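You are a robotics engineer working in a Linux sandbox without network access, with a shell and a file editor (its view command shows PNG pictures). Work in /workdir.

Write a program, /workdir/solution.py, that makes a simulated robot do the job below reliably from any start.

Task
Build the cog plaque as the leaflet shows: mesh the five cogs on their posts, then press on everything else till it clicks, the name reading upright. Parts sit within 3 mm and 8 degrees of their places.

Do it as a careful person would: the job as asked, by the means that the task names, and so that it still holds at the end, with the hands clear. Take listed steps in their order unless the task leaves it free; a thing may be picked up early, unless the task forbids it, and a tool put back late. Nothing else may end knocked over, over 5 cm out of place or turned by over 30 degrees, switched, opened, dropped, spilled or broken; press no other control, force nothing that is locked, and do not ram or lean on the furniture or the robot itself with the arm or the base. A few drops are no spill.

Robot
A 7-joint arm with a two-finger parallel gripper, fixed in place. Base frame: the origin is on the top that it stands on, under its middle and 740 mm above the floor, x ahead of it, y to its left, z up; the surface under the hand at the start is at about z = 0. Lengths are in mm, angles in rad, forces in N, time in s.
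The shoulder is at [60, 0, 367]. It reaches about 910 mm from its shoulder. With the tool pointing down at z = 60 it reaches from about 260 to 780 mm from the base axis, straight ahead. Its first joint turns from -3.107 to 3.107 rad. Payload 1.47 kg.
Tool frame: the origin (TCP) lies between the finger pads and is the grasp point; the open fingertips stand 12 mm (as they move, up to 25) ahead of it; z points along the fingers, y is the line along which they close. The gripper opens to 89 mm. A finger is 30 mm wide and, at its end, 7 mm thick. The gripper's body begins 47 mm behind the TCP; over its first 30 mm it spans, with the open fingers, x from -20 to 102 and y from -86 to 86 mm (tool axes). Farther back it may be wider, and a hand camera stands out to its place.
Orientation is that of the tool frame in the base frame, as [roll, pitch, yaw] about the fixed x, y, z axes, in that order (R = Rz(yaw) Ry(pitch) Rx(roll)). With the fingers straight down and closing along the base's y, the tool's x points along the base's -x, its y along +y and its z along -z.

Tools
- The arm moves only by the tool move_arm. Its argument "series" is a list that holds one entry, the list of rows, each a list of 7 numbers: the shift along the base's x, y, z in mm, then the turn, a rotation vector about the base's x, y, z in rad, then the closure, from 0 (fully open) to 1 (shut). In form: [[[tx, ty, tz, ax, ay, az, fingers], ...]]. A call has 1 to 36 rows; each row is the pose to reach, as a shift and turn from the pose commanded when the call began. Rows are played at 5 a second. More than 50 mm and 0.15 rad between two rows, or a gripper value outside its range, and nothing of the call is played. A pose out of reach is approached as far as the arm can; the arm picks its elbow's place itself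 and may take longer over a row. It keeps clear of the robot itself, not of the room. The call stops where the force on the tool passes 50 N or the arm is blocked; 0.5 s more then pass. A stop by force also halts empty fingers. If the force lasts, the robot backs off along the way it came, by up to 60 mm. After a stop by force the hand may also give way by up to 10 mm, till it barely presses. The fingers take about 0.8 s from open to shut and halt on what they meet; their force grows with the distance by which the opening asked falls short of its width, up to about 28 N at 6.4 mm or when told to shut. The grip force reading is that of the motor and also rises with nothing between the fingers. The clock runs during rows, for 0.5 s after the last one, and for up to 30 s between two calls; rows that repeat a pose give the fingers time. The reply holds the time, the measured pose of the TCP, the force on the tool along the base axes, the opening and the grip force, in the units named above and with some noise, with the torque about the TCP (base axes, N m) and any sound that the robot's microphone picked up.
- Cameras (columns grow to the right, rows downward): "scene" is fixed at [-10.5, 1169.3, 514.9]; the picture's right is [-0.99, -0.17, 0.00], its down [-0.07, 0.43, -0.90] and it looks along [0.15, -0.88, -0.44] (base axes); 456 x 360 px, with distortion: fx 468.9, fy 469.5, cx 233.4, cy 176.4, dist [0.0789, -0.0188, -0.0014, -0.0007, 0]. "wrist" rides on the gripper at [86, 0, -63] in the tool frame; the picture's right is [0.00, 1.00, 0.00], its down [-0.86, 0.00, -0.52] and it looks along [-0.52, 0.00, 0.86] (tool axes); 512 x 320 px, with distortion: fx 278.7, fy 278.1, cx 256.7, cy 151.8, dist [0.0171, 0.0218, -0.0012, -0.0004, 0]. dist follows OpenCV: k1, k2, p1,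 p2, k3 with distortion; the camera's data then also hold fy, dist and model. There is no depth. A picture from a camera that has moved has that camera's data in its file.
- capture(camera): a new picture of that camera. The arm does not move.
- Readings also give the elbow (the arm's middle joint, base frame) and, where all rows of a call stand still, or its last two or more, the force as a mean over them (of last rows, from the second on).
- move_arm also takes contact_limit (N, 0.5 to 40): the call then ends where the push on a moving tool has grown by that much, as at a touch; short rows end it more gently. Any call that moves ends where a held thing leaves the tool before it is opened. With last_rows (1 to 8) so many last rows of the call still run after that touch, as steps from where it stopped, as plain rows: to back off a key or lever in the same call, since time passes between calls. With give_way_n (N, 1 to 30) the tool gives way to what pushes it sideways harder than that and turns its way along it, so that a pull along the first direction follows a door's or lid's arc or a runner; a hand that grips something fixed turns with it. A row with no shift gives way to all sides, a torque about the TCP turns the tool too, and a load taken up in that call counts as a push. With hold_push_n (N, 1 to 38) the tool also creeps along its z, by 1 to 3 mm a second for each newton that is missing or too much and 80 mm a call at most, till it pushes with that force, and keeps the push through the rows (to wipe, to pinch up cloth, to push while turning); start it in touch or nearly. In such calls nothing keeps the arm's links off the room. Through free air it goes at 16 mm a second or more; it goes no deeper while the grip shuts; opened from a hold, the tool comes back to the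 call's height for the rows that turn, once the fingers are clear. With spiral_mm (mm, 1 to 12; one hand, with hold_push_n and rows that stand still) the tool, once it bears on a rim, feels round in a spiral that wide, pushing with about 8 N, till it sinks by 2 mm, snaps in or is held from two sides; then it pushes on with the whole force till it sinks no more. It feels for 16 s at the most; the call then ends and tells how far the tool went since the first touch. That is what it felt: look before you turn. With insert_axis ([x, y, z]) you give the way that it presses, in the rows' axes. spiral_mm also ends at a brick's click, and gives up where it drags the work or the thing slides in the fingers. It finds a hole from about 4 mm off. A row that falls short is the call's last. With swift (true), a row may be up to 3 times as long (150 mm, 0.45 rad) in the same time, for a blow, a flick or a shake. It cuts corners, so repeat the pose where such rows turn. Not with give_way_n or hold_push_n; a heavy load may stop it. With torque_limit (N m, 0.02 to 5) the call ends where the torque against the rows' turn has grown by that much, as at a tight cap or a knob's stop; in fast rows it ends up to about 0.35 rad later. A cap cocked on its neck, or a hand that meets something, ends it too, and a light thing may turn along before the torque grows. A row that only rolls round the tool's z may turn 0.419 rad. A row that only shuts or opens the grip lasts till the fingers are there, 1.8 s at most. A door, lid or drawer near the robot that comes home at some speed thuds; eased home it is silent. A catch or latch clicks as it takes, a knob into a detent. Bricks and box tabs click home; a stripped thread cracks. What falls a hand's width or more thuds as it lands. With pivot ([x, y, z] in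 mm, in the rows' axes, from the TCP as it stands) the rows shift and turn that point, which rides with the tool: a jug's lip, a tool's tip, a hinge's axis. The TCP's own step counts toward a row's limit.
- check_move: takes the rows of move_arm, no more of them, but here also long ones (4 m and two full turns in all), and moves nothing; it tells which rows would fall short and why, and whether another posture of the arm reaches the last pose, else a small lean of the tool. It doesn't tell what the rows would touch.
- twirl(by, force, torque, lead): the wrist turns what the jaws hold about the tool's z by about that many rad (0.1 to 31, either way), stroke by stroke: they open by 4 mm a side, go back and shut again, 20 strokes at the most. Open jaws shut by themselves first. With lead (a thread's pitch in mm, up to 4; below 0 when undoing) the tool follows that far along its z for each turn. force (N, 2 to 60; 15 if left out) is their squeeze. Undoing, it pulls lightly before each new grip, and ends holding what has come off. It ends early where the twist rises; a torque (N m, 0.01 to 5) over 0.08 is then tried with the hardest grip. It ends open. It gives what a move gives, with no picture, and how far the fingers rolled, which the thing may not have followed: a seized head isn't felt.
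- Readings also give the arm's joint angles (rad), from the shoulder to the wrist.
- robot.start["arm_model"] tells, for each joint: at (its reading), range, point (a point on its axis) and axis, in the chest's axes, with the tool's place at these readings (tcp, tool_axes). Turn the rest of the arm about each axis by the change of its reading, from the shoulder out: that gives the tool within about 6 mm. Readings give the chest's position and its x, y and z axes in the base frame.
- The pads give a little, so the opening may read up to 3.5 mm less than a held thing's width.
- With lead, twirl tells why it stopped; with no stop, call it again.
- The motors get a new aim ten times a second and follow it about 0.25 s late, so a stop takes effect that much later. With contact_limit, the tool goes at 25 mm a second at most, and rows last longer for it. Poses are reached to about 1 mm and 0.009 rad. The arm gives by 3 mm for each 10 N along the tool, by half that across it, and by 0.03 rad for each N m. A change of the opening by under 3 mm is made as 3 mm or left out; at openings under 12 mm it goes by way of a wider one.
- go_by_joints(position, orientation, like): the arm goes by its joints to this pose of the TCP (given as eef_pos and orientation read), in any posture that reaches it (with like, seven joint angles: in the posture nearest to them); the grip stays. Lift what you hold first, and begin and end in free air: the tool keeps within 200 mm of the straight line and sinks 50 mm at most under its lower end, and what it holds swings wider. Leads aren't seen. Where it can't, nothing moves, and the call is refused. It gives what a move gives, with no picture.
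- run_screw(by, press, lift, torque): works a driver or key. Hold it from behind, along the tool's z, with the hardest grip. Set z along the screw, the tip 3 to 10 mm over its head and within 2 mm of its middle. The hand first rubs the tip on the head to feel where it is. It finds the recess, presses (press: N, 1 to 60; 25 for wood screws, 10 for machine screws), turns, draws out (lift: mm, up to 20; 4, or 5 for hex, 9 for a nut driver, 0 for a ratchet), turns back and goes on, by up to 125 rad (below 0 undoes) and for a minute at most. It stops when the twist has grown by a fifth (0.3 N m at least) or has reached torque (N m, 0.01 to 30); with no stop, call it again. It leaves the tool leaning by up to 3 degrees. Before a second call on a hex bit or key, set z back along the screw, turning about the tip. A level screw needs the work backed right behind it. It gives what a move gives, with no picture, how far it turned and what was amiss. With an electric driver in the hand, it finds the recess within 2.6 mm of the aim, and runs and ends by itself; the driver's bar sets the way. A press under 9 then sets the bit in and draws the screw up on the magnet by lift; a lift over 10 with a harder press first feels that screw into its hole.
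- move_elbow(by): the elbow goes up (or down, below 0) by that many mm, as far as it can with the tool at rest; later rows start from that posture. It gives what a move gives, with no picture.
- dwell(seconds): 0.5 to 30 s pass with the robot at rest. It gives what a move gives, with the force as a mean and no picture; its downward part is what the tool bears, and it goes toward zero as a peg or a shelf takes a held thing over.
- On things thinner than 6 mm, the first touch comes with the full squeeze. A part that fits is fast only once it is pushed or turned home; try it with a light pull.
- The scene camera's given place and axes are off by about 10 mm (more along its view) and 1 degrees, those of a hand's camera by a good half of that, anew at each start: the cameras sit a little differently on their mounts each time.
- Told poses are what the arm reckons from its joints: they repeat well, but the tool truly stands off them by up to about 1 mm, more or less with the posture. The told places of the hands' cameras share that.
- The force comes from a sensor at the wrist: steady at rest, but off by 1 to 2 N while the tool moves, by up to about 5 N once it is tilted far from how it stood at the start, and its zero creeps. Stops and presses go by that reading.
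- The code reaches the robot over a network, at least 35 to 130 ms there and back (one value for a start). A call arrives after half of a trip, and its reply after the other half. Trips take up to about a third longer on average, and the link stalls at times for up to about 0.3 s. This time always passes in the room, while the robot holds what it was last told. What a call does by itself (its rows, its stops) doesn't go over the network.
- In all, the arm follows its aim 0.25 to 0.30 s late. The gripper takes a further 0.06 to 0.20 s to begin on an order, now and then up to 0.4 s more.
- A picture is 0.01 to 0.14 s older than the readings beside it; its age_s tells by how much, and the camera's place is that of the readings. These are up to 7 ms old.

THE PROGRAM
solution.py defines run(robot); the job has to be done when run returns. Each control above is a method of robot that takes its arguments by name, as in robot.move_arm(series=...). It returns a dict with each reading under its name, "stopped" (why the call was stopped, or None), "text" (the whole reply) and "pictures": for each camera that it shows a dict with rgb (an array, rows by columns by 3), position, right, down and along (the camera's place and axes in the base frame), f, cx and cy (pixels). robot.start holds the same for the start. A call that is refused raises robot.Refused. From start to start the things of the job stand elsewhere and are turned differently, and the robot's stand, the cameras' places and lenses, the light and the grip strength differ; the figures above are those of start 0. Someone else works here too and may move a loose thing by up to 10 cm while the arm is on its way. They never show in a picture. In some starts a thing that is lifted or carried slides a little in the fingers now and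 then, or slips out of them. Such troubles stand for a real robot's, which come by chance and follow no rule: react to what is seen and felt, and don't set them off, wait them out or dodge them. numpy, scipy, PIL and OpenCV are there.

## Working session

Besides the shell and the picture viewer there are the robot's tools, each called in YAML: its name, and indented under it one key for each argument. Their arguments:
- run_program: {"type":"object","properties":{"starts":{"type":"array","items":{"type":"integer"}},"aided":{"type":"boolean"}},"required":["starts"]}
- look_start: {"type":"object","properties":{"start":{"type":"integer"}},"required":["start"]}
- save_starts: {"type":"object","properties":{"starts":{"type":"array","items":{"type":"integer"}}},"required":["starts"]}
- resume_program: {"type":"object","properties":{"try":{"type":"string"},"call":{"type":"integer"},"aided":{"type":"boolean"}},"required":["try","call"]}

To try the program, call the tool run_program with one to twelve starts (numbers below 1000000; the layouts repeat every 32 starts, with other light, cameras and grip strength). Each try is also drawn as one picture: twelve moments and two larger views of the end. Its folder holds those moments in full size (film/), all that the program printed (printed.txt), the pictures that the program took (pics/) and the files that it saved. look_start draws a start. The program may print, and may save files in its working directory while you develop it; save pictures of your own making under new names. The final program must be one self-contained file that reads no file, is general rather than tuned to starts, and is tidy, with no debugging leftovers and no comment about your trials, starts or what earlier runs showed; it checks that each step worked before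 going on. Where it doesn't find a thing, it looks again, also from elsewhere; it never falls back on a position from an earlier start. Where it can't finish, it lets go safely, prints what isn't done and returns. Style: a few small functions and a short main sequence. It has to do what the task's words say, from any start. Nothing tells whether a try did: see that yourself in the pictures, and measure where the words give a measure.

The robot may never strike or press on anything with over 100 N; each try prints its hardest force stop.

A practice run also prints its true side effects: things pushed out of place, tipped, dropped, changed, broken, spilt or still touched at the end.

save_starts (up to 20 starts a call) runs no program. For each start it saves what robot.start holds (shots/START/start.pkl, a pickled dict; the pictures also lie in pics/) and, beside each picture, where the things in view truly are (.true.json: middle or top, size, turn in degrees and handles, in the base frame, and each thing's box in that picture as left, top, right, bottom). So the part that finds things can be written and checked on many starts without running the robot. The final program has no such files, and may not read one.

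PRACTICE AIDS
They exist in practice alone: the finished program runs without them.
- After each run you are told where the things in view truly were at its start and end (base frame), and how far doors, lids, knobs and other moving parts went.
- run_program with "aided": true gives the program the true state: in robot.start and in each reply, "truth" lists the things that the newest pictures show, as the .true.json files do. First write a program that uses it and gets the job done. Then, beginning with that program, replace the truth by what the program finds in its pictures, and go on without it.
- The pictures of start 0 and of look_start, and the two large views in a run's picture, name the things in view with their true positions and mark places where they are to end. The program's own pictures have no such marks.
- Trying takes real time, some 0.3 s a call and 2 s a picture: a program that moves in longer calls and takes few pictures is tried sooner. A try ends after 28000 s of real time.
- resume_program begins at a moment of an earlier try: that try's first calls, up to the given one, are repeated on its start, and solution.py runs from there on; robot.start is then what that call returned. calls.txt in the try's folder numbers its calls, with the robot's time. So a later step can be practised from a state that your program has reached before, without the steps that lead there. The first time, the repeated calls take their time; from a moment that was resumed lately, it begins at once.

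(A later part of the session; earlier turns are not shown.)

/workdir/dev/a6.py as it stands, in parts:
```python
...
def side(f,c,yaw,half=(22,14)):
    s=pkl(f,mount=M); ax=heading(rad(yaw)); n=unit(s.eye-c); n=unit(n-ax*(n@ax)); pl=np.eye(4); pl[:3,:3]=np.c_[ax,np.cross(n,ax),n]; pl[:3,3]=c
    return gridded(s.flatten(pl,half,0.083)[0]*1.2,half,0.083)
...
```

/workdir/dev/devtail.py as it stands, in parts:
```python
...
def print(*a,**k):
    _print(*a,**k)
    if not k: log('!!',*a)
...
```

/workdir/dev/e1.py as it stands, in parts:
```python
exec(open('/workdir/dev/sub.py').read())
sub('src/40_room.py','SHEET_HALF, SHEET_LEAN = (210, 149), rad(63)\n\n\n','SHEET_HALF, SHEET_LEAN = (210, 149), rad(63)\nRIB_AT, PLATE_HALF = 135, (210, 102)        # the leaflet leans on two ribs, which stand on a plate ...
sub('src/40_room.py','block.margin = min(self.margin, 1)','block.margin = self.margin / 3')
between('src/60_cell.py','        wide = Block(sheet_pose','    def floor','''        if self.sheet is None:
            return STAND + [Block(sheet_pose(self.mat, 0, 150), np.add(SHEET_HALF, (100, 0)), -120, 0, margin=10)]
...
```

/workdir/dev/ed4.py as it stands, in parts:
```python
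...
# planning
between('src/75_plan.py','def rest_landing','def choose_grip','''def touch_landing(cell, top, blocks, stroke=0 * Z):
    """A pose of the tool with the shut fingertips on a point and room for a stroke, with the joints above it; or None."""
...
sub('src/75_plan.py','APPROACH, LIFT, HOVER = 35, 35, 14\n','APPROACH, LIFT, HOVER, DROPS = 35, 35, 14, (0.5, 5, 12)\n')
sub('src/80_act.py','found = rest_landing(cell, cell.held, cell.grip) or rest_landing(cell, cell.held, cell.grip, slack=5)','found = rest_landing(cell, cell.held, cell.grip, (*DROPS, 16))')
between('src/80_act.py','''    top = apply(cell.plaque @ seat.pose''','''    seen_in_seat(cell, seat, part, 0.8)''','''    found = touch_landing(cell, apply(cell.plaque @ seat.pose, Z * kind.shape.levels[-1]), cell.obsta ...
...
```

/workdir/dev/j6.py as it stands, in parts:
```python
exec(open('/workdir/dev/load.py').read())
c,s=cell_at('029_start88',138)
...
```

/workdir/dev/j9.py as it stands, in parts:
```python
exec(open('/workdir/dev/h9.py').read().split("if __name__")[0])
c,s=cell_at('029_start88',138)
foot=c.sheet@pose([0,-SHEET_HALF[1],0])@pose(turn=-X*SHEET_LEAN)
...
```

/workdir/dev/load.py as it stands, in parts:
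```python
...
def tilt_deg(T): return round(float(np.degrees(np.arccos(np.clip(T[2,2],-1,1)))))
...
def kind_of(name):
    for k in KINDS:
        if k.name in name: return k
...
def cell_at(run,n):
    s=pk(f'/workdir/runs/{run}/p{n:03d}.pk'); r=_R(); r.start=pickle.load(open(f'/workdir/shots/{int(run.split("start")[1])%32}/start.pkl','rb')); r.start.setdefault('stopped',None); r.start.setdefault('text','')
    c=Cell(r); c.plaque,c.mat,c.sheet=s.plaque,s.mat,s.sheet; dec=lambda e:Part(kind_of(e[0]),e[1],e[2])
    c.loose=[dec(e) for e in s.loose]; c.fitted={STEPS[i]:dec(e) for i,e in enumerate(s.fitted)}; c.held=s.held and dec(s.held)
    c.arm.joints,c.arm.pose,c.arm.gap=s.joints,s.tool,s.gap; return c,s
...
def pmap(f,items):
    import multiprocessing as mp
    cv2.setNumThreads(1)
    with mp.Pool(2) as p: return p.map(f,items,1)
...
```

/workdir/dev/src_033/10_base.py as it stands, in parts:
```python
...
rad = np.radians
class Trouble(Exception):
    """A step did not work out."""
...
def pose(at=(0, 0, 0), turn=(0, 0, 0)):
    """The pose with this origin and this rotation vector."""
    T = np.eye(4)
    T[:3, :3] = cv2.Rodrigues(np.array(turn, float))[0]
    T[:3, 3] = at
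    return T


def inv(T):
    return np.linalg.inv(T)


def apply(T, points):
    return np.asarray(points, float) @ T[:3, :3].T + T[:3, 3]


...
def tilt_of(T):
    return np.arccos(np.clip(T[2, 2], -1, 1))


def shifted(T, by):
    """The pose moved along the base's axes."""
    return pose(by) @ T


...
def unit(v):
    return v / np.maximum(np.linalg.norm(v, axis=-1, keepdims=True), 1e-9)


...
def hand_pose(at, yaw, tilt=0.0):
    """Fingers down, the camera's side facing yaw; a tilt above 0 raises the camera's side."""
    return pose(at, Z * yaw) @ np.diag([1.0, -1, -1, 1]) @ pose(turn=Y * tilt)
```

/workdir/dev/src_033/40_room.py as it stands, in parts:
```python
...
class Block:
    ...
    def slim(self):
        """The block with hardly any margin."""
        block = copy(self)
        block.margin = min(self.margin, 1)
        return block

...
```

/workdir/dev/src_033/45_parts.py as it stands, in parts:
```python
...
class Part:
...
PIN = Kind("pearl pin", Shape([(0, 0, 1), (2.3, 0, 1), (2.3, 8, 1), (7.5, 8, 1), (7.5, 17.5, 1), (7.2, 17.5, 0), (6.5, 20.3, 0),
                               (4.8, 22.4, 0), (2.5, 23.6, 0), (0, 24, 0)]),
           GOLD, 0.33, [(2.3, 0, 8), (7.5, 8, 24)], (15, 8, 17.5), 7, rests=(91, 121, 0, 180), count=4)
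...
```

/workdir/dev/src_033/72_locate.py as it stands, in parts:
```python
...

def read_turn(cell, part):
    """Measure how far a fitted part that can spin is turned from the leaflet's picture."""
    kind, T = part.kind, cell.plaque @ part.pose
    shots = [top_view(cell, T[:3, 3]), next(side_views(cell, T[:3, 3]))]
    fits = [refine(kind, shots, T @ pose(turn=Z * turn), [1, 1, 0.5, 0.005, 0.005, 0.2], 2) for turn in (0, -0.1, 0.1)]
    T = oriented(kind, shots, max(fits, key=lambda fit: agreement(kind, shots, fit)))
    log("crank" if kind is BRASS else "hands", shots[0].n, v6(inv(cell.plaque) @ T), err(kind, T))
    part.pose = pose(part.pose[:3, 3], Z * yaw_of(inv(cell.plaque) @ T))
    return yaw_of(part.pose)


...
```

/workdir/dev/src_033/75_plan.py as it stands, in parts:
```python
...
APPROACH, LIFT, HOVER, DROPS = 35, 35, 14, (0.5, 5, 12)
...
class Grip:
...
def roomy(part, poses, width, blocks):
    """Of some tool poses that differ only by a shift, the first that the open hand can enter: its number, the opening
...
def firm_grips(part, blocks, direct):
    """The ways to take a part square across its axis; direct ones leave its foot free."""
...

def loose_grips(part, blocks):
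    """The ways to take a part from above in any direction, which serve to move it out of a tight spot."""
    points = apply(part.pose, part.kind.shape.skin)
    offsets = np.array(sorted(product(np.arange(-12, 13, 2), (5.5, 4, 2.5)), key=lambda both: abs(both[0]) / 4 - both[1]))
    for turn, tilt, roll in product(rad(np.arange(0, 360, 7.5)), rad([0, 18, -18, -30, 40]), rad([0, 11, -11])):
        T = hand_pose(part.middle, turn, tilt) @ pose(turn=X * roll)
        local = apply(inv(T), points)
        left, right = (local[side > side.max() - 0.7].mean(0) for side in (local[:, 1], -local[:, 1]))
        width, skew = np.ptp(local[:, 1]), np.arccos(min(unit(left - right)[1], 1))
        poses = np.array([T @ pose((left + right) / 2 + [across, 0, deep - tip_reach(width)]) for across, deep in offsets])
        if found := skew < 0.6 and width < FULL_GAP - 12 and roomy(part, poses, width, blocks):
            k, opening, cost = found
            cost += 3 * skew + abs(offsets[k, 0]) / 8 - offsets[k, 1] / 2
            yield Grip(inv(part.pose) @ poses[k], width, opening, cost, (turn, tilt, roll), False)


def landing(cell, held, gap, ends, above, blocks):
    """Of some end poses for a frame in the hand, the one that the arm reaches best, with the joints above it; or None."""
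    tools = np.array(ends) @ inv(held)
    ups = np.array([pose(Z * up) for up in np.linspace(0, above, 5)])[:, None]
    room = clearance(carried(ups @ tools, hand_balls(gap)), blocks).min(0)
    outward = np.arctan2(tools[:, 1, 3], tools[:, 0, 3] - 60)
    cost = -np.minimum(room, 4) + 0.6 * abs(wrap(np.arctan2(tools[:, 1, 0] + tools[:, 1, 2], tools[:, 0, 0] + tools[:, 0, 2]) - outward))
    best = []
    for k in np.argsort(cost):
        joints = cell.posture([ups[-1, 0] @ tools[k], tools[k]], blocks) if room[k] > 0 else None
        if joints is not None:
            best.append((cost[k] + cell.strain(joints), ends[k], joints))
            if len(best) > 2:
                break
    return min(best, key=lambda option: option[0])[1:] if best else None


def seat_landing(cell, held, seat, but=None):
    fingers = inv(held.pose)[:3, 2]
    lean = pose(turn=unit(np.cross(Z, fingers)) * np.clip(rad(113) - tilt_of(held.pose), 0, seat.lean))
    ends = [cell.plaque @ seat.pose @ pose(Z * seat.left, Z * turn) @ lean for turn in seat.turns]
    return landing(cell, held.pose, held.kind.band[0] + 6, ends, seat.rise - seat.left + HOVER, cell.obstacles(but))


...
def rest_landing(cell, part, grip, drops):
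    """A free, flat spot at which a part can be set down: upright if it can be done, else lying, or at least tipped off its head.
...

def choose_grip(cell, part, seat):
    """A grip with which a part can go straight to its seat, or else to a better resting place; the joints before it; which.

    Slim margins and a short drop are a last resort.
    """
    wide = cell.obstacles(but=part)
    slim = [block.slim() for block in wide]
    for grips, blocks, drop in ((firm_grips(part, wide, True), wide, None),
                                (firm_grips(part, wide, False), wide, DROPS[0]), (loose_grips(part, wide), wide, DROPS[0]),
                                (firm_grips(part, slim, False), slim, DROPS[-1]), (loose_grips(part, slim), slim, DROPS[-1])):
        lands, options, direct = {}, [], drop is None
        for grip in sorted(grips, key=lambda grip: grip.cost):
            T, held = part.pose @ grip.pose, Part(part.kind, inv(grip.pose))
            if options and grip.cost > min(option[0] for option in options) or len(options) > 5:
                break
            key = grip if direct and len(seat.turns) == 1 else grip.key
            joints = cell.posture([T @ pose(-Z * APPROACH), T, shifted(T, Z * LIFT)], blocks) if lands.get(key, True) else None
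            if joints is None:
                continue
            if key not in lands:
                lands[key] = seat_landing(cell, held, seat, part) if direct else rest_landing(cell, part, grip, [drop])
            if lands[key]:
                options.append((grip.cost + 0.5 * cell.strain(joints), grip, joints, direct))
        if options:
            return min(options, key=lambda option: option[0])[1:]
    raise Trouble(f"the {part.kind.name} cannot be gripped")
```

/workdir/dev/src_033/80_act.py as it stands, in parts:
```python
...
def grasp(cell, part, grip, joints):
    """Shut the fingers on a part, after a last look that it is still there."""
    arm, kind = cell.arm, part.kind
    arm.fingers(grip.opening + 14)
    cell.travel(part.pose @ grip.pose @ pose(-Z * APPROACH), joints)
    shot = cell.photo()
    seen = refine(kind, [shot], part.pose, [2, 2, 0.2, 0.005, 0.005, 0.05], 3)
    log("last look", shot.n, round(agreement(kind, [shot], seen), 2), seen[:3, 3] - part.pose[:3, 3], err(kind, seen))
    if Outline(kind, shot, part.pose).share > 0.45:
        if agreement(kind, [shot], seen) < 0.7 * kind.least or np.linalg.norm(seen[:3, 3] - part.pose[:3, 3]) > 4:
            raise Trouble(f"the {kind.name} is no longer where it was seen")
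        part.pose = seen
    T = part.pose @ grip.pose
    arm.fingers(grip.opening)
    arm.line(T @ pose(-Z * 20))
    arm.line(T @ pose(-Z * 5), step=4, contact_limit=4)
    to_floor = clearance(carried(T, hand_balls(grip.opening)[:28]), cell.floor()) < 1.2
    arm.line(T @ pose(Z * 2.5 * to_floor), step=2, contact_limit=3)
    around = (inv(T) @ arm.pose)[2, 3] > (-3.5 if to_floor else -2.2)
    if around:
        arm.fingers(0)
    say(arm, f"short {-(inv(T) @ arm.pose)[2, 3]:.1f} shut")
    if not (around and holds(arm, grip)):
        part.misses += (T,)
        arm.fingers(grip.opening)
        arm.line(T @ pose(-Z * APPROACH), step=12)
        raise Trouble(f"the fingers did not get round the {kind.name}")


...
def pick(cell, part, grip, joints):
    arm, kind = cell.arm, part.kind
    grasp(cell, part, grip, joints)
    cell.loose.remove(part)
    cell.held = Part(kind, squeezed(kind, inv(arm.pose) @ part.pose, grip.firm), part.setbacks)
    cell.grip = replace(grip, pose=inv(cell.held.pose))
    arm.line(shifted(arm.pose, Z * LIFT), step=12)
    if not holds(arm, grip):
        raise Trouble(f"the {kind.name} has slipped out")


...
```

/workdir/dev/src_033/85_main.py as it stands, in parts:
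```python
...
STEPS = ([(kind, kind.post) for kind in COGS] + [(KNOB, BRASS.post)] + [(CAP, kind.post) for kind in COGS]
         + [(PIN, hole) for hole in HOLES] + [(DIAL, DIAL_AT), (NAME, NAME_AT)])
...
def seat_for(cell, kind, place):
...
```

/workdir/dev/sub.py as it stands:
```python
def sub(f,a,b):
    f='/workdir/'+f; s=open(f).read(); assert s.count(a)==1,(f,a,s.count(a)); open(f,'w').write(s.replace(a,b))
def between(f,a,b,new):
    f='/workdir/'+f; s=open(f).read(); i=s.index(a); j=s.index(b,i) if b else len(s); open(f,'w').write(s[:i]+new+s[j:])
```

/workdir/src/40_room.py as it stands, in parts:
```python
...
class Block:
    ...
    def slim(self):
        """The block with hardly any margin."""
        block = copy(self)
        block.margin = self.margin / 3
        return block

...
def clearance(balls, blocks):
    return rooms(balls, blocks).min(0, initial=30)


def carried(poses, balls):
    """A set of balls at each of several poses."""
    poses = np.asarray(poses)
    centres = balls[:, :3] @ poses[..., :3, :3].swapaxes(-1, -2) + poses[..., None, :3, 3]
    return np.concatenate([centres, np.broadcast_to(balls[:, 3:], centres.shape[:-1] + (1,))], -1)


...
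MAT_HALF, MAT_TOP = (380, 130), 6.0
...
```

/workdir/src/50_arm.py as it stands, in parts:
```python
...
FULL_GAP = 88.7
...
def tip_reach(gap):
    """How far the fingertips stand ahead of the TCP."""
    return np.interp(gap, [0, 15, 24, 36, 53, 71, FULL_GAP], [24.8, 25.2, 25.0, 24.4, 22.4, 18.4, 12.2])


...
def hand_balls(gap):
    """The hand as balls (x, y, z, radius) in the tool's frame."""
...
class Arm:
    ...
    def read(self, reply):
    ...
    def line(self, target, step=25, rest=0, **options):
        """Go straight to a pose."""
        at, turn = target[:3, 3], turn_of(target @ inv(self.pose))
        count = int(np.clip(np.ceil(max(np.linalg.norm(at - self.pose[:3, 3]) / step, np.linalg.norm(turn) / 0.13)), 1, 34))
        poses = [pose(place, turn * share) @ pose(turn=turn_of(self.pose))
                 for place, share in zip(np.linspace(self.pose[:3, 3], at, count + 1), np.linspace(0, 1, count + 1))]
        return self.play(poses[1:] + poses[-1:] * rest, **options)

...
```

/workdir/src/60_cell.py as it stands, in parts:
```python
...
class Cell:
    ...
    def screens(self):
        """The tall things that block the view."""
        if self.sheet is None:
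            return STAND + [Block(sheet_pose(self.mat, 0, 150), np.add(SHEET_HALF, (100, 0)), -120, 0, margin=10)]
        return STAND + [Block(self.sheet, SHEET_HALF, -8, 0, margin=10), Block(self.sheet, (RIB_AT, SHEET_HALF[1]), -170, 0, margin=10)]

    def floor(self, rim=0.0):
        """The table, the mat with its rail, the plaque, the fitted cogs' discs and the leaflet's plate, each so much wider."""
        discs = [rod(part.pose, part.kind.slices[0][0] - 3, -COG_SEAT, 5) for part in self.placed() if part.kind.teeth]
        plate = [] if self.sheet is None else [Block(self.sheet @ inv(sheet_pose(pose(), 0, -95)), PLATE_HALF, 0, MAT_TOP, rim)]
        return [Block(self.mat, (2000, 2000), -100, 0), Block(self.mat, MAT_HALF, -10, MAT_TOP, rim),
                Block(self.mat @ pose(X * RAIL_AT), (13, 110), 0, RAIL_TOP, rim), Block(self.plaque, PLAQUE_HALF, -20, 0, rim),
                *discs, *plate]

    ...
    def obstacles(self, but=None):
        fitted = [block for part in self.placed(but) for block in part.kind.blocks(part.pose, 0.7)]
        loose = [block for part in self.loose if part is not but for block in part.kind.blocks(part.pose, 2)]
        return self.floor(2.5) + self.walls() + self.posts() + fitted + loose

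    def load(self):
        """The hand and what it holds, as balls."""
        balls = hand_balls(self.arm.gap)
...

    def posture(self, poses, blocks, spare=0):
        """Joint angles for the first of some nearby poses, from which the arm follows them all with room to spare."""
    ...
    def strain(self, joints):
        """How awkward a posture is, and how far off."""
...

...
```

```bash
cd /workdir; cat > dev/e2.py <<'E'
exec(open('/workdir/dev/sub.py').read())
sub('src/40_room.py','block.margin = self.margin / 3','block.margin = min(self.margin, 1)')
sub('src/60_cell.py','PLATE_HALF, 0, MAT_TOP, rim)]','PLATE_HALF, 0, MAT_TOP)]')
sub('src/60_cell.py','''"""The table, the mat with its rail, the plaque, the fitted cogs' discs and the leaflet's plate, each so much wider."""''','''"""The table; the mat, its rail and the plaque, each so much wider; the fitted cogs' discs and the leaflet's plate."""''')
between('src/75_plan.py','def loose_grips','def landing','''def loose_grips(part, blocks):
    """The ways to take a part from above in any direction, which serve to move it out of a tight spot."""
    points = apply(part.pose, part.kind.shape.skin)
    across, deep = np.array(list(product(np.arange(-12, 13, 1.5), (5.5, 4.5, 3.5, 2.5)))).T
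    for turn, tilt, roll in product(rad(np.arange(0, 360, 7.5)), rad([0, 9, -9, 18, -18, -30, 40]), rad([0, 11, -11])):
        T = hand_pose(part.middle, turn, tilt) @ pose(turn=X * roll)
        local = apply(inv(T), points)
        left, right = (local[side > side.max() - 0.7].mean(0) for side in (local[:, 1], -local[:, 1]))
        width, skew = np.ptp(local[:, 1]), np.arccos(min(unit(left - right)[1], 1))
        inside = np.minimum(15 - abs(across) - abs(left - right)[0] / 2, deep - abs(left - right)[2] / 2)
        costs = 3 * skew + abs(across) / 16 - 0.7 * inside
        order = [k for k in np.argsort(costs) if inside[k] > 1 and skew < 0.6 and width < FULL_GAP - 12]
        poses = np.array([T @ pose((left + right) / 2 + [across[k], 0, deep[k] - tip_reach(width)]) for k in order])
        if found := order and roomy(part, poses, width, blocks):
            k, opening, cost = found
            yield Grip(inv(part.pose) @ poses[k], width, opening, cost + costs[order[k]], (turn, tilt, roll), False)


''')
between('src/75_plan.py','def choose_grip',None,'''def choose_grip(cell, part, seat):
    """A grip with which a part can go straight to its seat, or else to a better resting place; the joints before it; which.

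    Slim margins and a short drop are a last resort.
    """
    wide = cell.obstacles(but=part)
    slim = [block.slim() for block in wide]
    for grips, blocks, drop in ((firm_grips(part, wide, True), wide, None),
                                (firm_grips(part, wide, False), wide, DROPS[0]), (loose_grips(part, wide), wide, DROPS[0]),
                                (firm_grips(part, slim, False), slim, DROPS[-1]), (loose_grips(part, slim), slim, DROPS[-1])):
        lands, options, direct = {}, [], drop is None
        for grip in sorted(grips, key=lambda grip: grip.cost):
            T, held = part.pose @ grip.pose, Part(part.kind, inv(grip.pose))
            if options and grip.cost > min(option[0] for option in options) or len(options) > 11:
                break
            key = grip if direct and len(seat.turns) == 1 else grip.key
            joints = cell.posture([T @ pose(-Z * APPROACH), T, shifted(T, Z * LIFT)], blocks) if lands.get(key, True) else None
            if joints is None:
                continue
            if key not in lands:
                lands[key] = seat_landing(cell, held, seat, part) if direct else rest_landing(cell, part, grip, [drop])
            if lands[key]:
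                lying = tilt_of(lands[key][0]) * (grip.firm and part.kind is not PIN)
                options.append((grip.cost + 0.5 * cell.strain(joints) + lying, grip, joints, direct))
        if options:
            return min(options, key=lambda option: option[0])[1:]
    raise Trouble(f"the {part.kind.name} cannot be gripped")
''')
sub('src/80_act.py','''    arm.line(shifted(arm.pose, Z * LIFT), step=12)
    if not holds''','''    lifted = shifted(arm.pose, Z * LIFT)
    covered = clearance(carried(lifted, hand_balls(arm.gap)), [block.slim() for block in cell.screens()]) < 0
    arm.line(arm.pose @ pose(-Z * APPROACH) if covered else lifted, step=12)
    if not holds''')
E
python3 dev/e2.py; cat > dev/k1.py <<'E'
exec(open('/workdir/dev/load.py').read())
import re
def log(*a): pass
cases=[]
for f in sorted(glob.glob('/workdir/runs/0[23][0-9]_*/log.txt')):
    run=f.split('/')[-2]
    if int(run[:3]) not in (29,31,32): continue
    L=open(f).read().split('\n'); step=None; seen=0
    for i,l in enumerate(L):
        if l.startswith('== '): step=l
        if l.startswith('at ') and (' loose ' in l or ' stage ' in l) and L[i+1].startswith('last look'):
            if run=='029_start88' and '53' in l[:8]:
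                seen+=1
                if seen>1: continue
            cases.append((run,int(L[i+1].split()[2]),step,l))
def f(case):
    run,n,step,l=case
    c,s=cell_at(run,n); m=re.match(r'== (.*) \((.*)\)',step); kind=kind_of(m[1]); place=eval(m[2])
    at=np.array(l[4:l.index(']')].split(),float); part=min(c.loose,key=lambda p:np.linalg.norm(p.middle-at))
    fitted=list(c.fitted.values()); c.fitted={}
    for p in fitted: c.fitted[min((st for st in STEPS if st[0] is p.kind),key=lambda st:np.linalg.norm(np.array(st[1])-p.pose[:2,3]))]=p
    globals()['read_turn']=lambda *a:0
    t0=time.process_time()
    try: g,j,d=choose_grip(c,part,seat_for(c,kind,place))
    except Trouble as e: return f'{run} {n} {kind.name} NONE   was {l[l.index("key"):l.index("err")]}'
    r=rest_landing(c,part,g,DROPS)
    return f'{run} {n} {kind.name} {tilt_deg(part.pose)} {"direct" if d else "stage" if g.firm else "loose"} {np.degrees(g.key).round()} w{g.width:.0f}/{g.opening:.0f} c{g.cost:.1f} end {r and tilt_deg(r[0])} {time.process_time()-t0:.0f}s | was {l[l.index("key")+4:l.index("]",l.index("key"))+1]} {l[l.index("err")-13:l.index("err")]}'
print(len(cases))
for r in pmap(f,cases): print(r)
E
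time python3 dev/k1.py
```

```text
199
029_start57 49 crank knob 90 loose [270.  -9.   0.] w36/48 c-1.1 end 90 8s | was [270.   0.   0.]  36 48 loose 
029_start57 99 pearl pin 91 loose [90.  0.  0.] w23/35 c-2.6 end 90 12s | was [270.   0.   0.]  23 35 loose 
029_start57 113 pearl pin 91 stage [-106. -230.] w15/27 c-4.7 end 90 1s | was [-106.  -229.6]  15 27 stage 
029_start58 57 crank knob 90 stage [ -90. -146.] w13/19 c-2.2 end 90 1s | was [ -90.  -146.1]  13 19 stage 
029_start58 98 pearl pin 91 stage [  91. -238.] w15/27 c-5.3 end 90 1s | was [  91.  -237.8]  15 27 stage 
029_start58 107 pearl pin 91 stage [ -91. -125.] w15/27 c-3.0 end 90 1s | was [ -91.  -125.5]  15 27 stage 
029_start58 116 pearl pin 91 loose [90.  9.  0.] w23/35 c-2.5 end 90 11s | was [90.  0.  0.]  23 35 loose 
029_start59 49 crank knob 90 loose [90. 18.  0.] w37/49 c-0.9 end 90 7s | was [82.5 18.   0. ]  38 50 loose 
029_start59 82 pearl pin 91 stage [-106. -173.] w15/27 c-3.8 end 90 1s | was [-106.  -173.1]  15 27 stage 
029_start59 91 pearl pin 91 stage [ -91. -125.] w15/27 c-2.6 end 90 1s | was [ -91.  -125.5]  15 27 stage 
029_start59 100 pearl pin 91 stage [-106. -212.] w15/27 c-4.0 end 90 1s | was [-106.  -212.3]  15 27 stage 
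029_start59 109 pearl pin 91 stage [ -91. -175.] w15/27 c-3.3 end 90 1s | was [ -91.  -175.3]  15 27 stage 
029_start60 49 crank knob 90 stage [ -90. -146.] w13/19 c-2.2 end 90 1s | was [ -90.  -146.1]  13 19 stage 
029_start60 97 pearl pin 91 stage [ -91. -125.] w15/27 c-2.4 end 90 1s | was [ -91.  -125.5]  15 27 stage 
029_start60 135 pearl pin 91 stage [-106.  -77.] w15/27 c-2.2 end 90 1s | was [-106.   -77.3]  15 27 stage 
029_start61 81 pearl pin 91 stage [ -91. -193.] w15/27 c-4.0 end 90 1s | was [ -91.  -192.9]  15 27 stage 
029_start62 58 crank knob 90 stage [ -90. -237.] w13/25 c-5.3 end 90 1s | was [ -90.  -236.6]  13 25 stage 
029_start62 95 pearl pin 90 stage [  90. -112.] w15/21 c-1.3 end 90 1s | was [  89.5 -111.6]  15 21 stage 
029_start62 103 pearl pin 91 stage [  76. -228.] w15/27 c-4.8 end 90 1s | was [  76. -228.]  15 27 stage 
029_start63 49 crank knob 90 stage [ -90. -237.] w13/25 c-5.3 end 90 1s | was [ -90.  -236.6]  13 25 stage 
029_start63 83 pearl pin 91 stage [ -91. -227.] w15/27 c-4.4 end 90 1s | was [ -91.  -226.7]  15 27 stage 
029_start63 86 pearl pin 91 stage [  91. -232.] w15/27 c-4.7 end 90 1s | was [  91.  -231.6]  15 27 stage 
029_start63 89 pearl pin NONE   was key [60.  0.  0.] [-5.1 -8.4 20.9] 20 32 loose 
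029_start63 92 pearl pin 91 stage [ 76. -79.] w15/21 c-0.3 end 90 1s | was [ 76. -79.]  15 21 stage 
029_start63 100 pearl pin 121 stage [ -91. -230.] w15/27 c-4.3 end 90 1s | was [ -91.  -229.7]  15 27 stage 
029_start64 154 rose cap 84 stage [ 69. -81.] w22/28 c-0.1 end 90 1s | was [ 69.  -80.5]  22 28 stage 
029_start64 162 pearl pin 91 stage [-106. -230.] w15/27 c-4.7 end 90 1s | was [-106.  -229.6]  15 27 stage 
029_start64 175 pearl pin 91 stage [-106. -212.] w15/27 c-4.4 end 90 1s | was [-106.  -212.3]  15 27 stage 
029_start82 49 crank knob 99 stage [ -99. -204.] w13/25 c-4.7 end 90 1s | was [ -98.8 -204.4]  13 25 stage 
029_start82 103 pearl pin 88 stage [  88. -231.] w15/27 c-5.1 end 90 1s | was [  88.4 -230.7]  15 27 stage 
029_start82 111 pearl pin 91 loose [262.  -9. -11.] w18/30 c-0.1 end 90 12s | was [262.5 -18.  -11. ]  18 30 loose 
029_start84 49 crank knob 90 loose [195.   0.   0.] w34/46 c-0.5 end 90 8s | was [7.5 0.  0. ]  31 43 loose 
029_start84 56 crank knob 90 stage [-105.  -88.] w13/25 c-2.2 end 90 1s | was [-105.   -87.7]  13 25 stage 
029_start84 84 pearl pin 91 loose [345.   0.   0.] w24/36 c-3.1 end 90 12s | was [352.5   0.    0. ]  24 36 loose 
029_start84 91 pearl pin 91 stage [-61. -38.] w15/21 c0.3 end 90 1s | was [-61.  -37.7]  15 21 stage 
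029_start84 119 crank knob 90 stage [  90. -237.] w13/25 c-5.3 end 90 1s | was [  90.  -236.6]  13 25 stage 
029_start84 127 crank knob 90 stage [ -90. -237.] w13/25 c-5.3 end 90 1s | was [ -90.  -236.6]  13 25 stage 
029_start84 135 crank knob 90 stage [  75. -211.] w13/25 c-4.5 end 0 1s | was [ -90.  -236.6]  13 25 stage 
029_start84 143 crank knob 90 stage [  75. -223.] w13/25 c-4.6 end 0 1s | was [ -90.  -236.6]  13 25 stage 
029_start84 151 crank knob 90 stage [  75. -223.] w13/25 c-4.6 end 0 1s | was [ -90.  -236.6]  13 25 stage 
029_start84 159 crank knob 90 stage [  75. -223.] w13/25 c-4.6 end 0 1s | was [ -90.  -236.6]  13 25 stage 
029_start84 167 crank knob 90 stage [  75. -223.] w13/25 c-4.6 end 0 1s | was [ -90.  -236.6]  13 25 stage 
029_start84 175 crank knob 90 stage [  75. -223.] w13/25 c-4.6 end 0 1s | was [ -90.  -236.6]  13 25 stage 
029_start84 183 crank knob 90 stage [  75. -223.] w13/25 c-4.6 end 0 1s | was [ -90.  -236.6]  13 25 stage 
029_start84 191 crank knob 90 stage [  75. -223.] w13/25 c-4.6 end 0 1s | was [ -90.  -236.6]  13 25 stage 
029_start86 49 crank knob 90 stage [ -90. -158.] w13/25 c-3.9 end 90 2s | was [ -90.  -157.7]  13 25 stage 
029_start86 86 pearl pin 91 stage [ -91. -232.] w15/27 c-5.2 end 90 1s | was [ -91.  -231.6]  15 27 stage 
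029_start86 95 pearl pin 91 stage [  76. -230.] w15/27 c-4.7 end 90 1s | was [  76.  -229.6]  15 27 stage 
029_start88 114 pearl pin 91 loose [45.  0.  0.] w19/31 c0.0 end 90 12s | was [37.5  0.   0. ]  21 33 loose 
029_start88 122 pearl pin 121 stage [ 136. -169.] w15/27 c-3.1 end 90 1s | was [ 136. -169.]  15 27 stage 
029_start88 133 pearl pin 91 loose [225.  -9.   0.] w21/33 c-0.0 end 90 24s | was [ 45.   0. -11.]  21 33 loose 
031_start100 53 crank knob 90 stage [ -90. -146.] w13/19 c-2.2 end 90 2s | was [ -90.  -146.1]  13 19 stage 
031_start100 92 pearl pin 121 stage [ 136. -169.] w15/27 c-3.1 end 90 1s | was [ 106.  -236.1]  15 27 stage 
031_start100 99 pearl pin 91 stage [  91. -175.] w15/27 c-3.2 end 90 1s | was [  91.  -175.3]  15 27 stage 
031_start100 108 pearl pin 121 stage [ 136. -169.] w15/27 c-3.1 end 90 1s | was [ 106.  -236.1]  15 27 stage 
031_start100 111 pearl pin 140 stage [ 125. -163.] w15/27 c-3.1 end 118 1s | was [ 125.4 -162.7]  15 27 stage 
031_start100 114 pearl pin 142 stage [ 127. -177.] w15/27 c-3.4 end 118 1s | was [ 126.6 -177.1]  15 27 stage 
031_start100 117 pearl pin 121 stage [ 136. -169.] w15/27 c-3.1 end 90 1s | was [ 106.  -236.1]  15 27 stage 
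031_start100 120 pearl pin 140 stage [ 125. -163.] w15/27 c-3.1 end 118 1s | was [ 125.3 -162.9]  15 27 stage 
031_start100 123 pearl pin 141 stage [ 126. -162.] w15/27 c-3.2 end 118 1s | was [ 126.  -162.1]  15 27 stage 
031_start100 126 pearl pin 142 stage [ 127. -177.] w15/27 c-3.3 end 118 1s | was [ 126.5 -177.2]  15 27 stage 
031_start100 129 pearl pin 142 stage [ 127. -177.] w15/27 c-3.3 end 118 1s | was [ 126.6 -177. ]  15 27 stage 
031_start100 132 pearl pin 139 stage [154. -82.] w15/27 c-1.9 end 90 1s | was [ 124.3 -179.7]  15 27 stage 
031_start100 135 pearl pin 141 stage [ 126. -177.] w15/27 c-3.3 end 118 1s | was [ 126.4 -177.3]  15 27 stage 
031_start100 147 pearl pin 121 stage [ 136. -169.] w15/27 c-3.1 end 90 1s | was [ 106.  -236.1]  15 27 stage 
031_start100 150 pearl pin 141 stage [ 126. -162.] w15/27 c-3.2 end 118 1s | was [ 125.8 -162.4]  15 27 stage 
031_start100 153 pearl pin 142 stage [ 127. -162.] w15/27 c-3.0 end 118 1s | was [ 126.6 -161.5]  15 27 stage 
031_start100 156 pearl pin 141 stage [ 126. -162.] w15/27 c-3.2 end 118 1s | was [ 126.5 -161.6]  15 27 stage 
031_start100 159 pearl pin 121 stage [ 136. -169.] w15/27 c-3.1 end 90 1s | was [ 106.  -236.1]  15 27 stage 
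031_start100 162 pearl pin 121 stage [ 136. -169.] w15/27 c-3.1 end 90 1s | was [ 106.  -236.1]  15 27 stage 
031_start100 165 pearl pin 141 stage [ 126. -192.] w15/27 c-3.5 end 118 1s | was [ 126.3 -191.6]  15 27 stage 
031_start100 168 pearl pin 142 stage [ 127. -177.] w15/27 c-3.3 end 118 1s | was [ 127.  -176.6]  15 27 stage 
031_start100 171 pearl pin 142 stage [ 127. -177.] w15/27 c-3.3 end 118 1s | was [ 126.6 -177.1]  15 27 stage 
031_start100 174 pearl pin 121 stage [ 136. -169.] w15/27 c-3.1 end 90 1s | was [ 106.  -236.1]  15 27 stage 
031_start101 52 crank knob 76 stage [ -76. -114.] w13/19 c-1.1 end 90 2s | was [ -76.4 -114.2]  13 19 stage 
031_start101 89 pearl pin 91 stage [-106. -173.] w15/27 c-3.7 end 90 1s | was [-106.  -173.1]  15 27 stage 
031_start101 109 pearl pin 91 stage [ -91. -175.] w15/27 c-3.3 end 90 1s | was [ -91.  -175.3]  15 27 stage 
031_start102 49 crank knob 90 stage [ -90. -231.] w13/25 c-4.7 end 90 1s | was [ -90.  -230.8]  13 25 stage 
031_start102 86 pearl pin 91 stage [ -91. -175.] w15/27 c-3.3 end 90 1s | was [ -91.  -175.3]  15 27 stage 
031_start102 99 pearl pin 91 stage [-106. -230.] w15/27 c-4.7 end 90 1s | was [-106.  -229.6]  15 27 stage 
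031_start102 108 pearl pin 91 stage [-106. -230.] w15/27 c-4.7 end 90 1s | was [-106.  -229.6]  15 27 stage 
031_start103 49 crank knob 103 stage [  88. -225.] w13/25 c-4.7 end 90 1s | was [  87.6 -225.2]  13 25 stage 
031_start103 86 pearl pin 91 stage [  91. -175.] w15/27 c-3.3 end 90 1s | was [  91.  -175.3]  15 27 stage 
031_start103 98 pearl pin 91 stage [ -91. -238.] w15/27 c-4.5 end 90 1s | was [ -91.  -237.8]  15 27 stage 
031_start104 49 crank knob 90 loose [172.  -9.   0.] w37/49 c-2.4 end 90 7s | was [180. -18.   0.]  38 50 loose 
031_start104 90 pearl pin 91 stage [ 91. -84.] w15/21 c-1.6 end 90 1s | was [ 91.  -84.4]  15 21 stage 
031_start104 99 pearl pin 91 stage [ -91. -175.] w15/27 c-3.3 end 90 1s | was [ -91.  -175.3]  15 27 stage 
031_start104 108 pearl pin 91 stage [ -91. -175.] w15/27 c-3.3 end 90 1s | was [ -91.  -175.3]  15 27 stage 
031_start105 49 crank knob 90 loose [240.   0.   0.] w38/50 c-3.2 end 90 8s | was [240.   0.   0.]  38 50 loose 
031_start105 89 pearl pin 91 stage [  91. -175.] w15/27 c-3.2 end 90 1s | was [  91.  -175.3]  15 27 stage 
031_start105 97 pearl pin 91 stage [-106.  -67.] w15/21 c-0.3 end 90 1s | was [-106.   -67.3]  15 21 stage 
031_start105 105 pearl pin 91 loose [352.   0.   0.] w24/36 c-3.5 end 90 11s | was [352.5   0.    0. ]  24 36 loose 
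031_start107 49 crank knob 90 stage [-105. -175.] w13/25 c-3.8 end 90 1s | was [-105.  -175.1]  13 25 stage 
031_start107 83 pearl pin 91 loose [ 90. -18.  11.] w17/29 c0.6 end 90 12s | was [ 90. -18.  11.]  17 29 loose 
031_start107 90 pearl pin 91 stage [ -91. -193.] w15/27 c-4.2 end 90 1s | was [-106.  -179.4]  15 27 stage 
031_start107 94 pearl pin 121 stage [ -91. -230.] w15/27 c-4.3 end 90 1s | was [ 106.  -236.1]  15 27 stage 
031_start107 98 pearl pin 121 stage [ 136. -169.] w15/27 c-3.1 end 90 1s | was [ 106.  -236.1]  15 27 stage 
031_start107 102 pearl pin 121 stage [ 136. -169.] w15/27 c-3.1 end 90 1s | was [ 106.  -236.1]  15 27 stage 
031_start107 106 pearl pin 121 stage [ 136. -169.] w15/27 c-3.1 end 90 1s | was [ 106.  -236.1]  15 27 stage 
031_start107 110 pearl pin 121 stage [ 136. -169.] w15/27 c-3.1 end 90 1s | was [ 106.  -236.1]  15 27 stage 
031_start107 114 pearl pin 121 stage [ 136. -169.] w15/27 c-3.1 end 90 1s | was [ 106.  -236.1]  15 27 stage 
031_start107 118 pearl pin 121 stage [ 136. -169.] w15/27 c-3.1 end 90 1s | was [ 106.  -236.1]  15 27 stage 
031_start107 122 pearl pin 121 stage [ 136. -169.] w15/27 c-3.1 end 90 1s | was [ 106.  -236.1]  15 27 stage 
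031_start107 126 pearl pin 121 stage [ 136. -169.] w15/27 c-3.1 end 90 1s | was [ 106.  -236.1]  15 27 stage 
031_start107 130 pearl pin 121 stage [ 136. -169.] w15/27 c-3.1 end 90 1s | was [ 106.  -236.1]  15 27 stage 
031_start107 134 pearl pin 121 stage [ 136. -169.] w15/27 c-3.1 end 90 1s | was [ 106.  -236.1]  15 27 stage 
031_start107 138 pearl pin 121 stage [ 136. -169.] w15/27 c-3.1 end 90 1s | was [ 106.  -236.1]  15 27 stage 
031_start107 142 pearl pin 121 stage [ 136. -169.] w15/27 c-3.1 end 90 1s | was [ 106.  -236.1]  15 27 stage 
031_start107 146 pearl pin 121 stage [ 136. -169.] w15/27 c-3.1 end 90 1s | was [ 106.  -236.1]  15 27 stage 
031_start107 150 pearl pin 121 stage [ 136. -169.] w15/27 c-3.1 end 90 1s | was [ 106.  -236.1]  15 27 stage 
031_start107 154 pearl pin 121 stage [ 136. -169.] w15/27 c-3.1 end 90 1s | was [ 106.  -236.1]  15 27 stage 
031_start107 158 pearl pin 121 stage [ 136. -169.] w15/27 c-3.1 end 90 1s | was [ 106.  -236.1]  15 27 stage 
031_start107 162 pearl pin 121 stage [ 136. -169.] w15/27 c-3.1 end 90 1s | was [ 106.  -236.1]  15 27 stage 
031_start107 166 pearl pin 121 stage [ 136. -169.] w15/27 c-3.1 end 90 1s | was [ 106.  -236.1]  15 27 stage 
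031_start107 170 pearl pin 121 stage [ 136. -169.] w15/27 c-3.1 end 90 1s | was [ 106.  -236.1]  15 27 stage 
031_start107 174 pearl pin 121 stage [ 136. -169.] w15/27 c-3.1 end 90 1s | was [ 106.  -236.1]  15 27 stage 
031_start107 178 pearl pin 121 stage [ 136. -169.] w15/27 c-3.1 end 90 1s | was [ 106.  -236.1]  15 27 stage 
031_start107 182 pearl pin 121 stage [ 136. -169.] w15/27 c-3.1 end 90 1s | was [ 106.  -236.1]  15 27 stage 
031_start107 186 pearl pin 121 stage [ 136. -169.] w15/27 c-3.1 end 90 1s | was [ 106.  -236.1]  15 27 stage 
031_start107 190 pearl pin 121 stage [ 136. -169.] w15/27 c-3.1 end 90 1s | was [ 106.  -236.1]  15 27 stage 
031_start107 194 pearl pin 121 stage [ 136. -169.] w15/27 c-3.1 end 90 1s | was [ 106.  -236.1]  15 27 stage 
031_start107 198 pearl pin 121 stage [ 136. -169.] w15/27 c-3.1 end 90 1s | was [ 106.  -236.1]  15 27 stage 
031_start107 202 pearl pin 121 stage [ 136. -169.] w15/27 c-3.1 end 90 1s | was [ 106.  -236.1]  15 27 stage 
031_start107 206 pearl pin 121 stage [ 136. -169.] w15/27 c-3.1 end 90 1s | was [ 106.  -236.1]  15 27 stage 
031_start107 219 pearl pin 121 stage [ 136. -169.] w15/27 c-3.1 end 90 1s | was [ 106.  -236.1]  15 27 stage 
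031_start107 223 pearl pin 121 stage [ 136. -169.] w15/27 c-3.1 end 90 1s | was [ 106.  -236.1]  15 27 stage 
031_start107 227 pearl pin 121 stage [ 136. -169.] w15/27 c-3.1 end 90 1s | was [ 106.  -236.1]  15 27 stage 
031_start107 231 pearl pin 121 stage [ 136. -169.] w15/27 c-3.1 end 90 1s | was [ 106.  -236.1]  15 27 stage 
031_start107 235 pearl pin 121 stage [ 136. -169.] w15/27 c-3.1 end 90 1s | was [ 106.  -236.1]  15 27 stage 
031_start107 239 pearl pin 121 stage [ 136. -169.] w15/27 c-3.1 end 90 1s | was [ 106.  -236.1]  15 27 stage 
031_start107 243 pearl pin 121 stage [ 136. -169.] w15/27 c-3.1 end 90 1s | was [ 106.  -236.1]  15 27 stage 
031_start107 247 pearl pin 121 stage [ 136. -169.] w15/27 c-3.1 end 90 1s | was [ 106.  -236.1]  15 27 stage 
031_start107 251 pearl pin 121 stage [ 136. -169.] w15/27 c-3.1 end 90 1s | was [ 106.  -236.1]  15 27 stage 
031_start107 255 pearl pin 121 stage [ 136. -169.] w15/27 c-3.1 end 90 1s | was [ 106.  -236.1]  15 27 stage 
031_start107 259 pearl pin 121 stage [ 136. -169.] w15/27 c-3.1 end 90 1s | was [ 106.  -236.1]  15 27 stage 
031_start107 263 pearl pin 121 stage [ 136. -169.] w15/27 c-3.1 end 90 1s | was [ 106.  -236.1]  15 27 stage 
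031_start107 267 pearl pin 121 stage [ 136. -169.] w15/27 c-3.1 end 90 1s | was [ 106.  -236.1]  15 27 stage 
031_start107 271 pearl pin 121 stage [ 136. -169.] w15/27 c-3.1 end 90 1s | was [ 106.  -236.1]  15 27 stage 
031_start107 275 pearl pin 121 stage [ 136. -169.] w15/27 c-3.1 end 90 1s | was [ 106.  -236.1]  15 27 stage 
031_start107 279 pearl pin 121 stage [ 136. -169.] w15/27 c-3.1 end 90 1s | was [ 106.  -236.1]  15 27 stage 
031_start107 283 pearl pin 121 stage [ 136. -169.] w15/27 c-3.1 end 90 1s | was [ 106.  -236.1]  15 27 stage 
031_start107 287 pearl pin 121 stage [ 136. -169.] w15/27 c-3.1 end 90 1s | was [ 106.  -236.1]  15 27 stage 
031_start107 291 pearl pin 121 stage [ 136. -169.] w15/27 c-3.1 end 90 1s | was [ 106.  -236.1]  15 27 stage 
031_start107 295 pearl pin 121 stage [ 136. -169.] w15/27 c-3.1 end 90 1s | was [ 106.  -236.1]  15 27 stage 
031_start107 299 pearl pin 121 stage [ 136. -169.] w15/27 c-3.1 end 90 1s | was [ 106.  -236.1]  15 27 stage 
031_start107 303 pearl pin 121 stage [ 136. -169.] w15/27 c-3.1 end 90 1s | was [ 106.  -236.1]  15 27 stage 
031_start107 307 pearl pin 121 stage [ 136. -169.] w15/27 c-3.1 end 90 1s | was [ 106.  -236.1]  15 27 stage 
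031_start107 311 pearl pin 121 stage [ 136. -169.] w15/27 c-3.1 end 90 1s | was [ 106.  -236.1]  15 27 stage 
031_start107 315 pearl pin 121 stage [ 136. -169.] w15/27 c-3.1 end 90 1s | was [ 106.  -236.1]  15 27 stage 
031_start107 319 pearl pin 121 stage [ 136. -169.] w15/27 c-3.1 end 90 1s | was [ 106.  -236.1]  15 27 stage 
031_start107 323 pearl pin 121 stage [ 136. -169.] w15/27 c-3.1 end 90 1s | was [ 106.  -236.1]  15 27 stage 
031_start107 327 pearl pin 121 stage [ 136. -169.] w15/27 c-3.1 end 90 1s | was [ 106.  -236.1]  15 27 stage 
031_start107 331 pearl pin 121 stage [ 136. -169.] w15/27 c-3.1 end 90 1s | was [ 106.  -236.1]  15 27 stage 
031_start107 335 pearl pin 121 stage [ 136. -169.] w15/27 c-3.1 end 90 1s | was [ 106.  -236.1]  15 27 stage 
031_start96 66 rose cap 84 loose [315.   0.   0.] w24/36 c-4.2 end 90 12s | was [315.   0.   0.]  24 36 loose 
031_start96 73 rose cap 84 stage [ 69. -49.] w22/28 c0.4 end 90 1s | was [ 69.  -49.4]  22 28 stage 
031_start96 85 pearl pin 91 stage [-106. -212.] w15/27 c-4.5 end 90 1s | was [-106.  -212.3]  15 27 stage 
031_start96 94 pearl pin 91 stage [-106. -230.] w15/27 c-4.7 end 90 1s | was [-106.  -229.6]  15 27 stage 
031_start97 76 pearl pin 91 stage [ -91. -175.] w15/27 c-3.3 end 90 1s | was [ -91.  -175.3]  15 27 stage 
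031_start97 85 pearl pin 91 loose [90.  0.  0.] w23/35 c-2.5 end 90 13s | was [97.5  0.   0. ]  24 36 loose 
031_start97 96 pearl pin NONE   was key [270.  18.   0.] [ -6.8 -10.2  21.1] 23 35 loose 
031_start97 104 pearl pin 91 stage [ 106. -219.] w15/27 c-4.5 end 90 1s | was [ 106.  -219.2]  15 27 stage 
031_start97 116 name plate 0 loose [105. -30.   0.] w56/68 c-0.4 end 0 6s | was [ 60. -30.   0.]  56 68 loose 
031_start98 49 crank knob 90 loose [180.  -9.   0.] w37/49 c-2.6 end 90 8s | was [180. -18.   0.]  37 49 loose 
031_start98 86 pearl pin 91 stage [ -91. -238.] w15/27 c-5.3 end 90 1s | was [ -91.  -237.8]  15 27 stage 
031_start99 89 pearl pin 91 loose [0. 0. 0.] w23/35 c-1.4 end 90 12s | was [0. 0. 0.]  23 35 loose 
032_start108 55 crank knob 73 stage [  58. -210.] w13/25 c-4.2 end 0 1s | was [ -88.3 -229.2]  13 25 stage 
032_start108 104 pearl pin 91 stage [-61. -38.] w15/21 c0.0 end 90 1s | was [-61.  -37.7]  15 21 stage 
032_start108 115 pearl pin 91 stage [  91. -232.] w15/27 c-4.1 end 90 1s | was [  91.  -231.6]  15 27 stage 
032_start108 126 pearl pin 91 stage [ -91. -232.] w15/27 c-5.1 end 90 1s | was [ -91.  -231.6]  15 27 stage 
032_start109 55 crank knob 90 loose [218. -18.   0.] w37/43 c-0.4 end 90 8s | was [217.5 -18.    0. ]  37 43 loose 
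032_start109 112 pearl pin 121 stage [ -91. -229.] w15/27 c-4.3 end 90 1s | was [ -91.  -229.2]  15 27 stage 
032_start110 106 pearl pin 91 stage [-106. -227.] w15/27 c-4.8 end 90 1s | was [-106.  -226.8]  15 27 stage 
032_start111 55 crank knob 90 stage [  75. -205.] w13/25 c-4.2 end 90 1s | was [  75.  -205.1]  13 25 stage 
032_start111 99 pearl pin 91 stage [  91. -238.] w15/27 c-4.6 end 90 1s | was [  91.  -237.8]  15 27 stage 
032_start111 109 pearl pin 91 loose [98. -9.  0.] w24/36 c-2.7 end 90 15s | was [277.5 -18.    0. ]  24 36 loose 
032_start112 55 crank knob 90 stage [  90. -204.] w13/25 c-3.6 end 90 1s | was [-90.  -87.3]  13 19 stage 
032_start112 115 pearl pin 91 stage [-106.  -55.] w15/21 c-0.4 end 90 1s | was [-106.   -54.9]  15 21 stage 
032_start113 98 pearl pin 91 loose [45.  9.  0.] w22/34 c-1.4 end 90 13s | was [45.  0.  0.]  22 34 loose 
032_start113 102 pearl pin 91 stage [  91. -238.] w15/27 c-5.3 end 90 1s | was [  91.  -237.8]  15 27 stage 
032_start113 113 pearl pin 91 loose [53. -9.  0.] w24/36 c-1.7 end 90 13s | was [45.  0. 11.]  24 36 loose 
032_start113 123 pearl pin 91 loose [308.   0.   0.] w24/36 c-4.1 end 90 11s | was [307.5   0.    0. ]  24 36 loose 
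032_start113 127 pearl pin 91 stage [  91. -238.] w15/27 c-5.3 end 90 1s | was [  91.  -237.8]  15 27 stage 
032_start114 55 crank knob 100 stage [-100. -205.] w13/25 c-4.1 end 90 1s | was [ -99.9 -204.5]  13 25 stage 
032_start114 108 pearl pin 91 loose [82.  9. 11.] w18/30 c0.2 end 90 12s | was [255.  40.  11.]  18 30 loose 
032_start114 118 pearl pin 91 stage [ -91. -232.] w15/27 c-5.0 end 90 1s | was [ -91.  -231.6]  15 27 stage 
032_start115 93 pearl pin 91 loose [270.   9. -11.] w18/30 c1.1 end 90 12s | was [270.  18. -11.]  18 30 loose 
032_start115 102 pearl pin 91 stage [  91. -175.] w15/27 c-2.2 end 90 1s | was [  91.  -175.3]  15 27 stage 
032_start116 59 crank knob 90 loose [15. -9.  0.] w34/46 c-0.5 end 90 7s | was [ 7.5  0.  11. ]  31 43 loose 
032_start116 104 pearl pin 91 stage [-61. -32.] w15/21 c0.6 end 90 1s | was [-61. -32.]  15 21 stage 
032_start116 114 pearl pin 91 loose [345.   0.   0.] w24/36 c-3.2 end 90 11s | was [345.   0.   0.]  24 36 loose 
032_start117 96 pearl pin 91 loose [232.   0. -11.] w18/30 c0.1 end 90 13s | was [232.5 -18.    0. ]  18 30 loose 
032_start118 59 crank knob 90 stage [ -90. -158.] w13/25 c-3.9 end 90 1s | was [ -90.  -157.7]  13 25 stage 
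032_start118 103 pearl pin 91 stage [ -91. -232.] w15/27 c-5.2 end 90 1s | was [ -91.  -231.6]  15 27 stage 
032_start118 114 pearl pin 91 stage [-106. -227.] w15/27 c-4.8 end 90 1s | was [-106.  -226.8]  15 27 stage 
032_start119 55 crank knob 90 stage [  90. -132.] w13/19 c-1.0 end 90 1s | was [  90.  -132.1]  13 19 stage 
032_start119 101 pearl pin 91 stage [  91. -205.] w15/21 c-2.9 end 90 1s | was [  91.  -204.5]  15 21 stage 
032_start119 112 pearl pin 91 loose [90.  0.  0.] w24/36 c-3.3 end 90 11s | was [90.  0.  0.]  24 36 loose 
032_start119 121 pearl pin 91 loose [270.  -9.   0.] w24/36 c-0.4 end 90 11s | was [270.   0.   0.]  24 36 loose 
real	4m57.739s
user	9m15.806s
sys	0m0.284s
```

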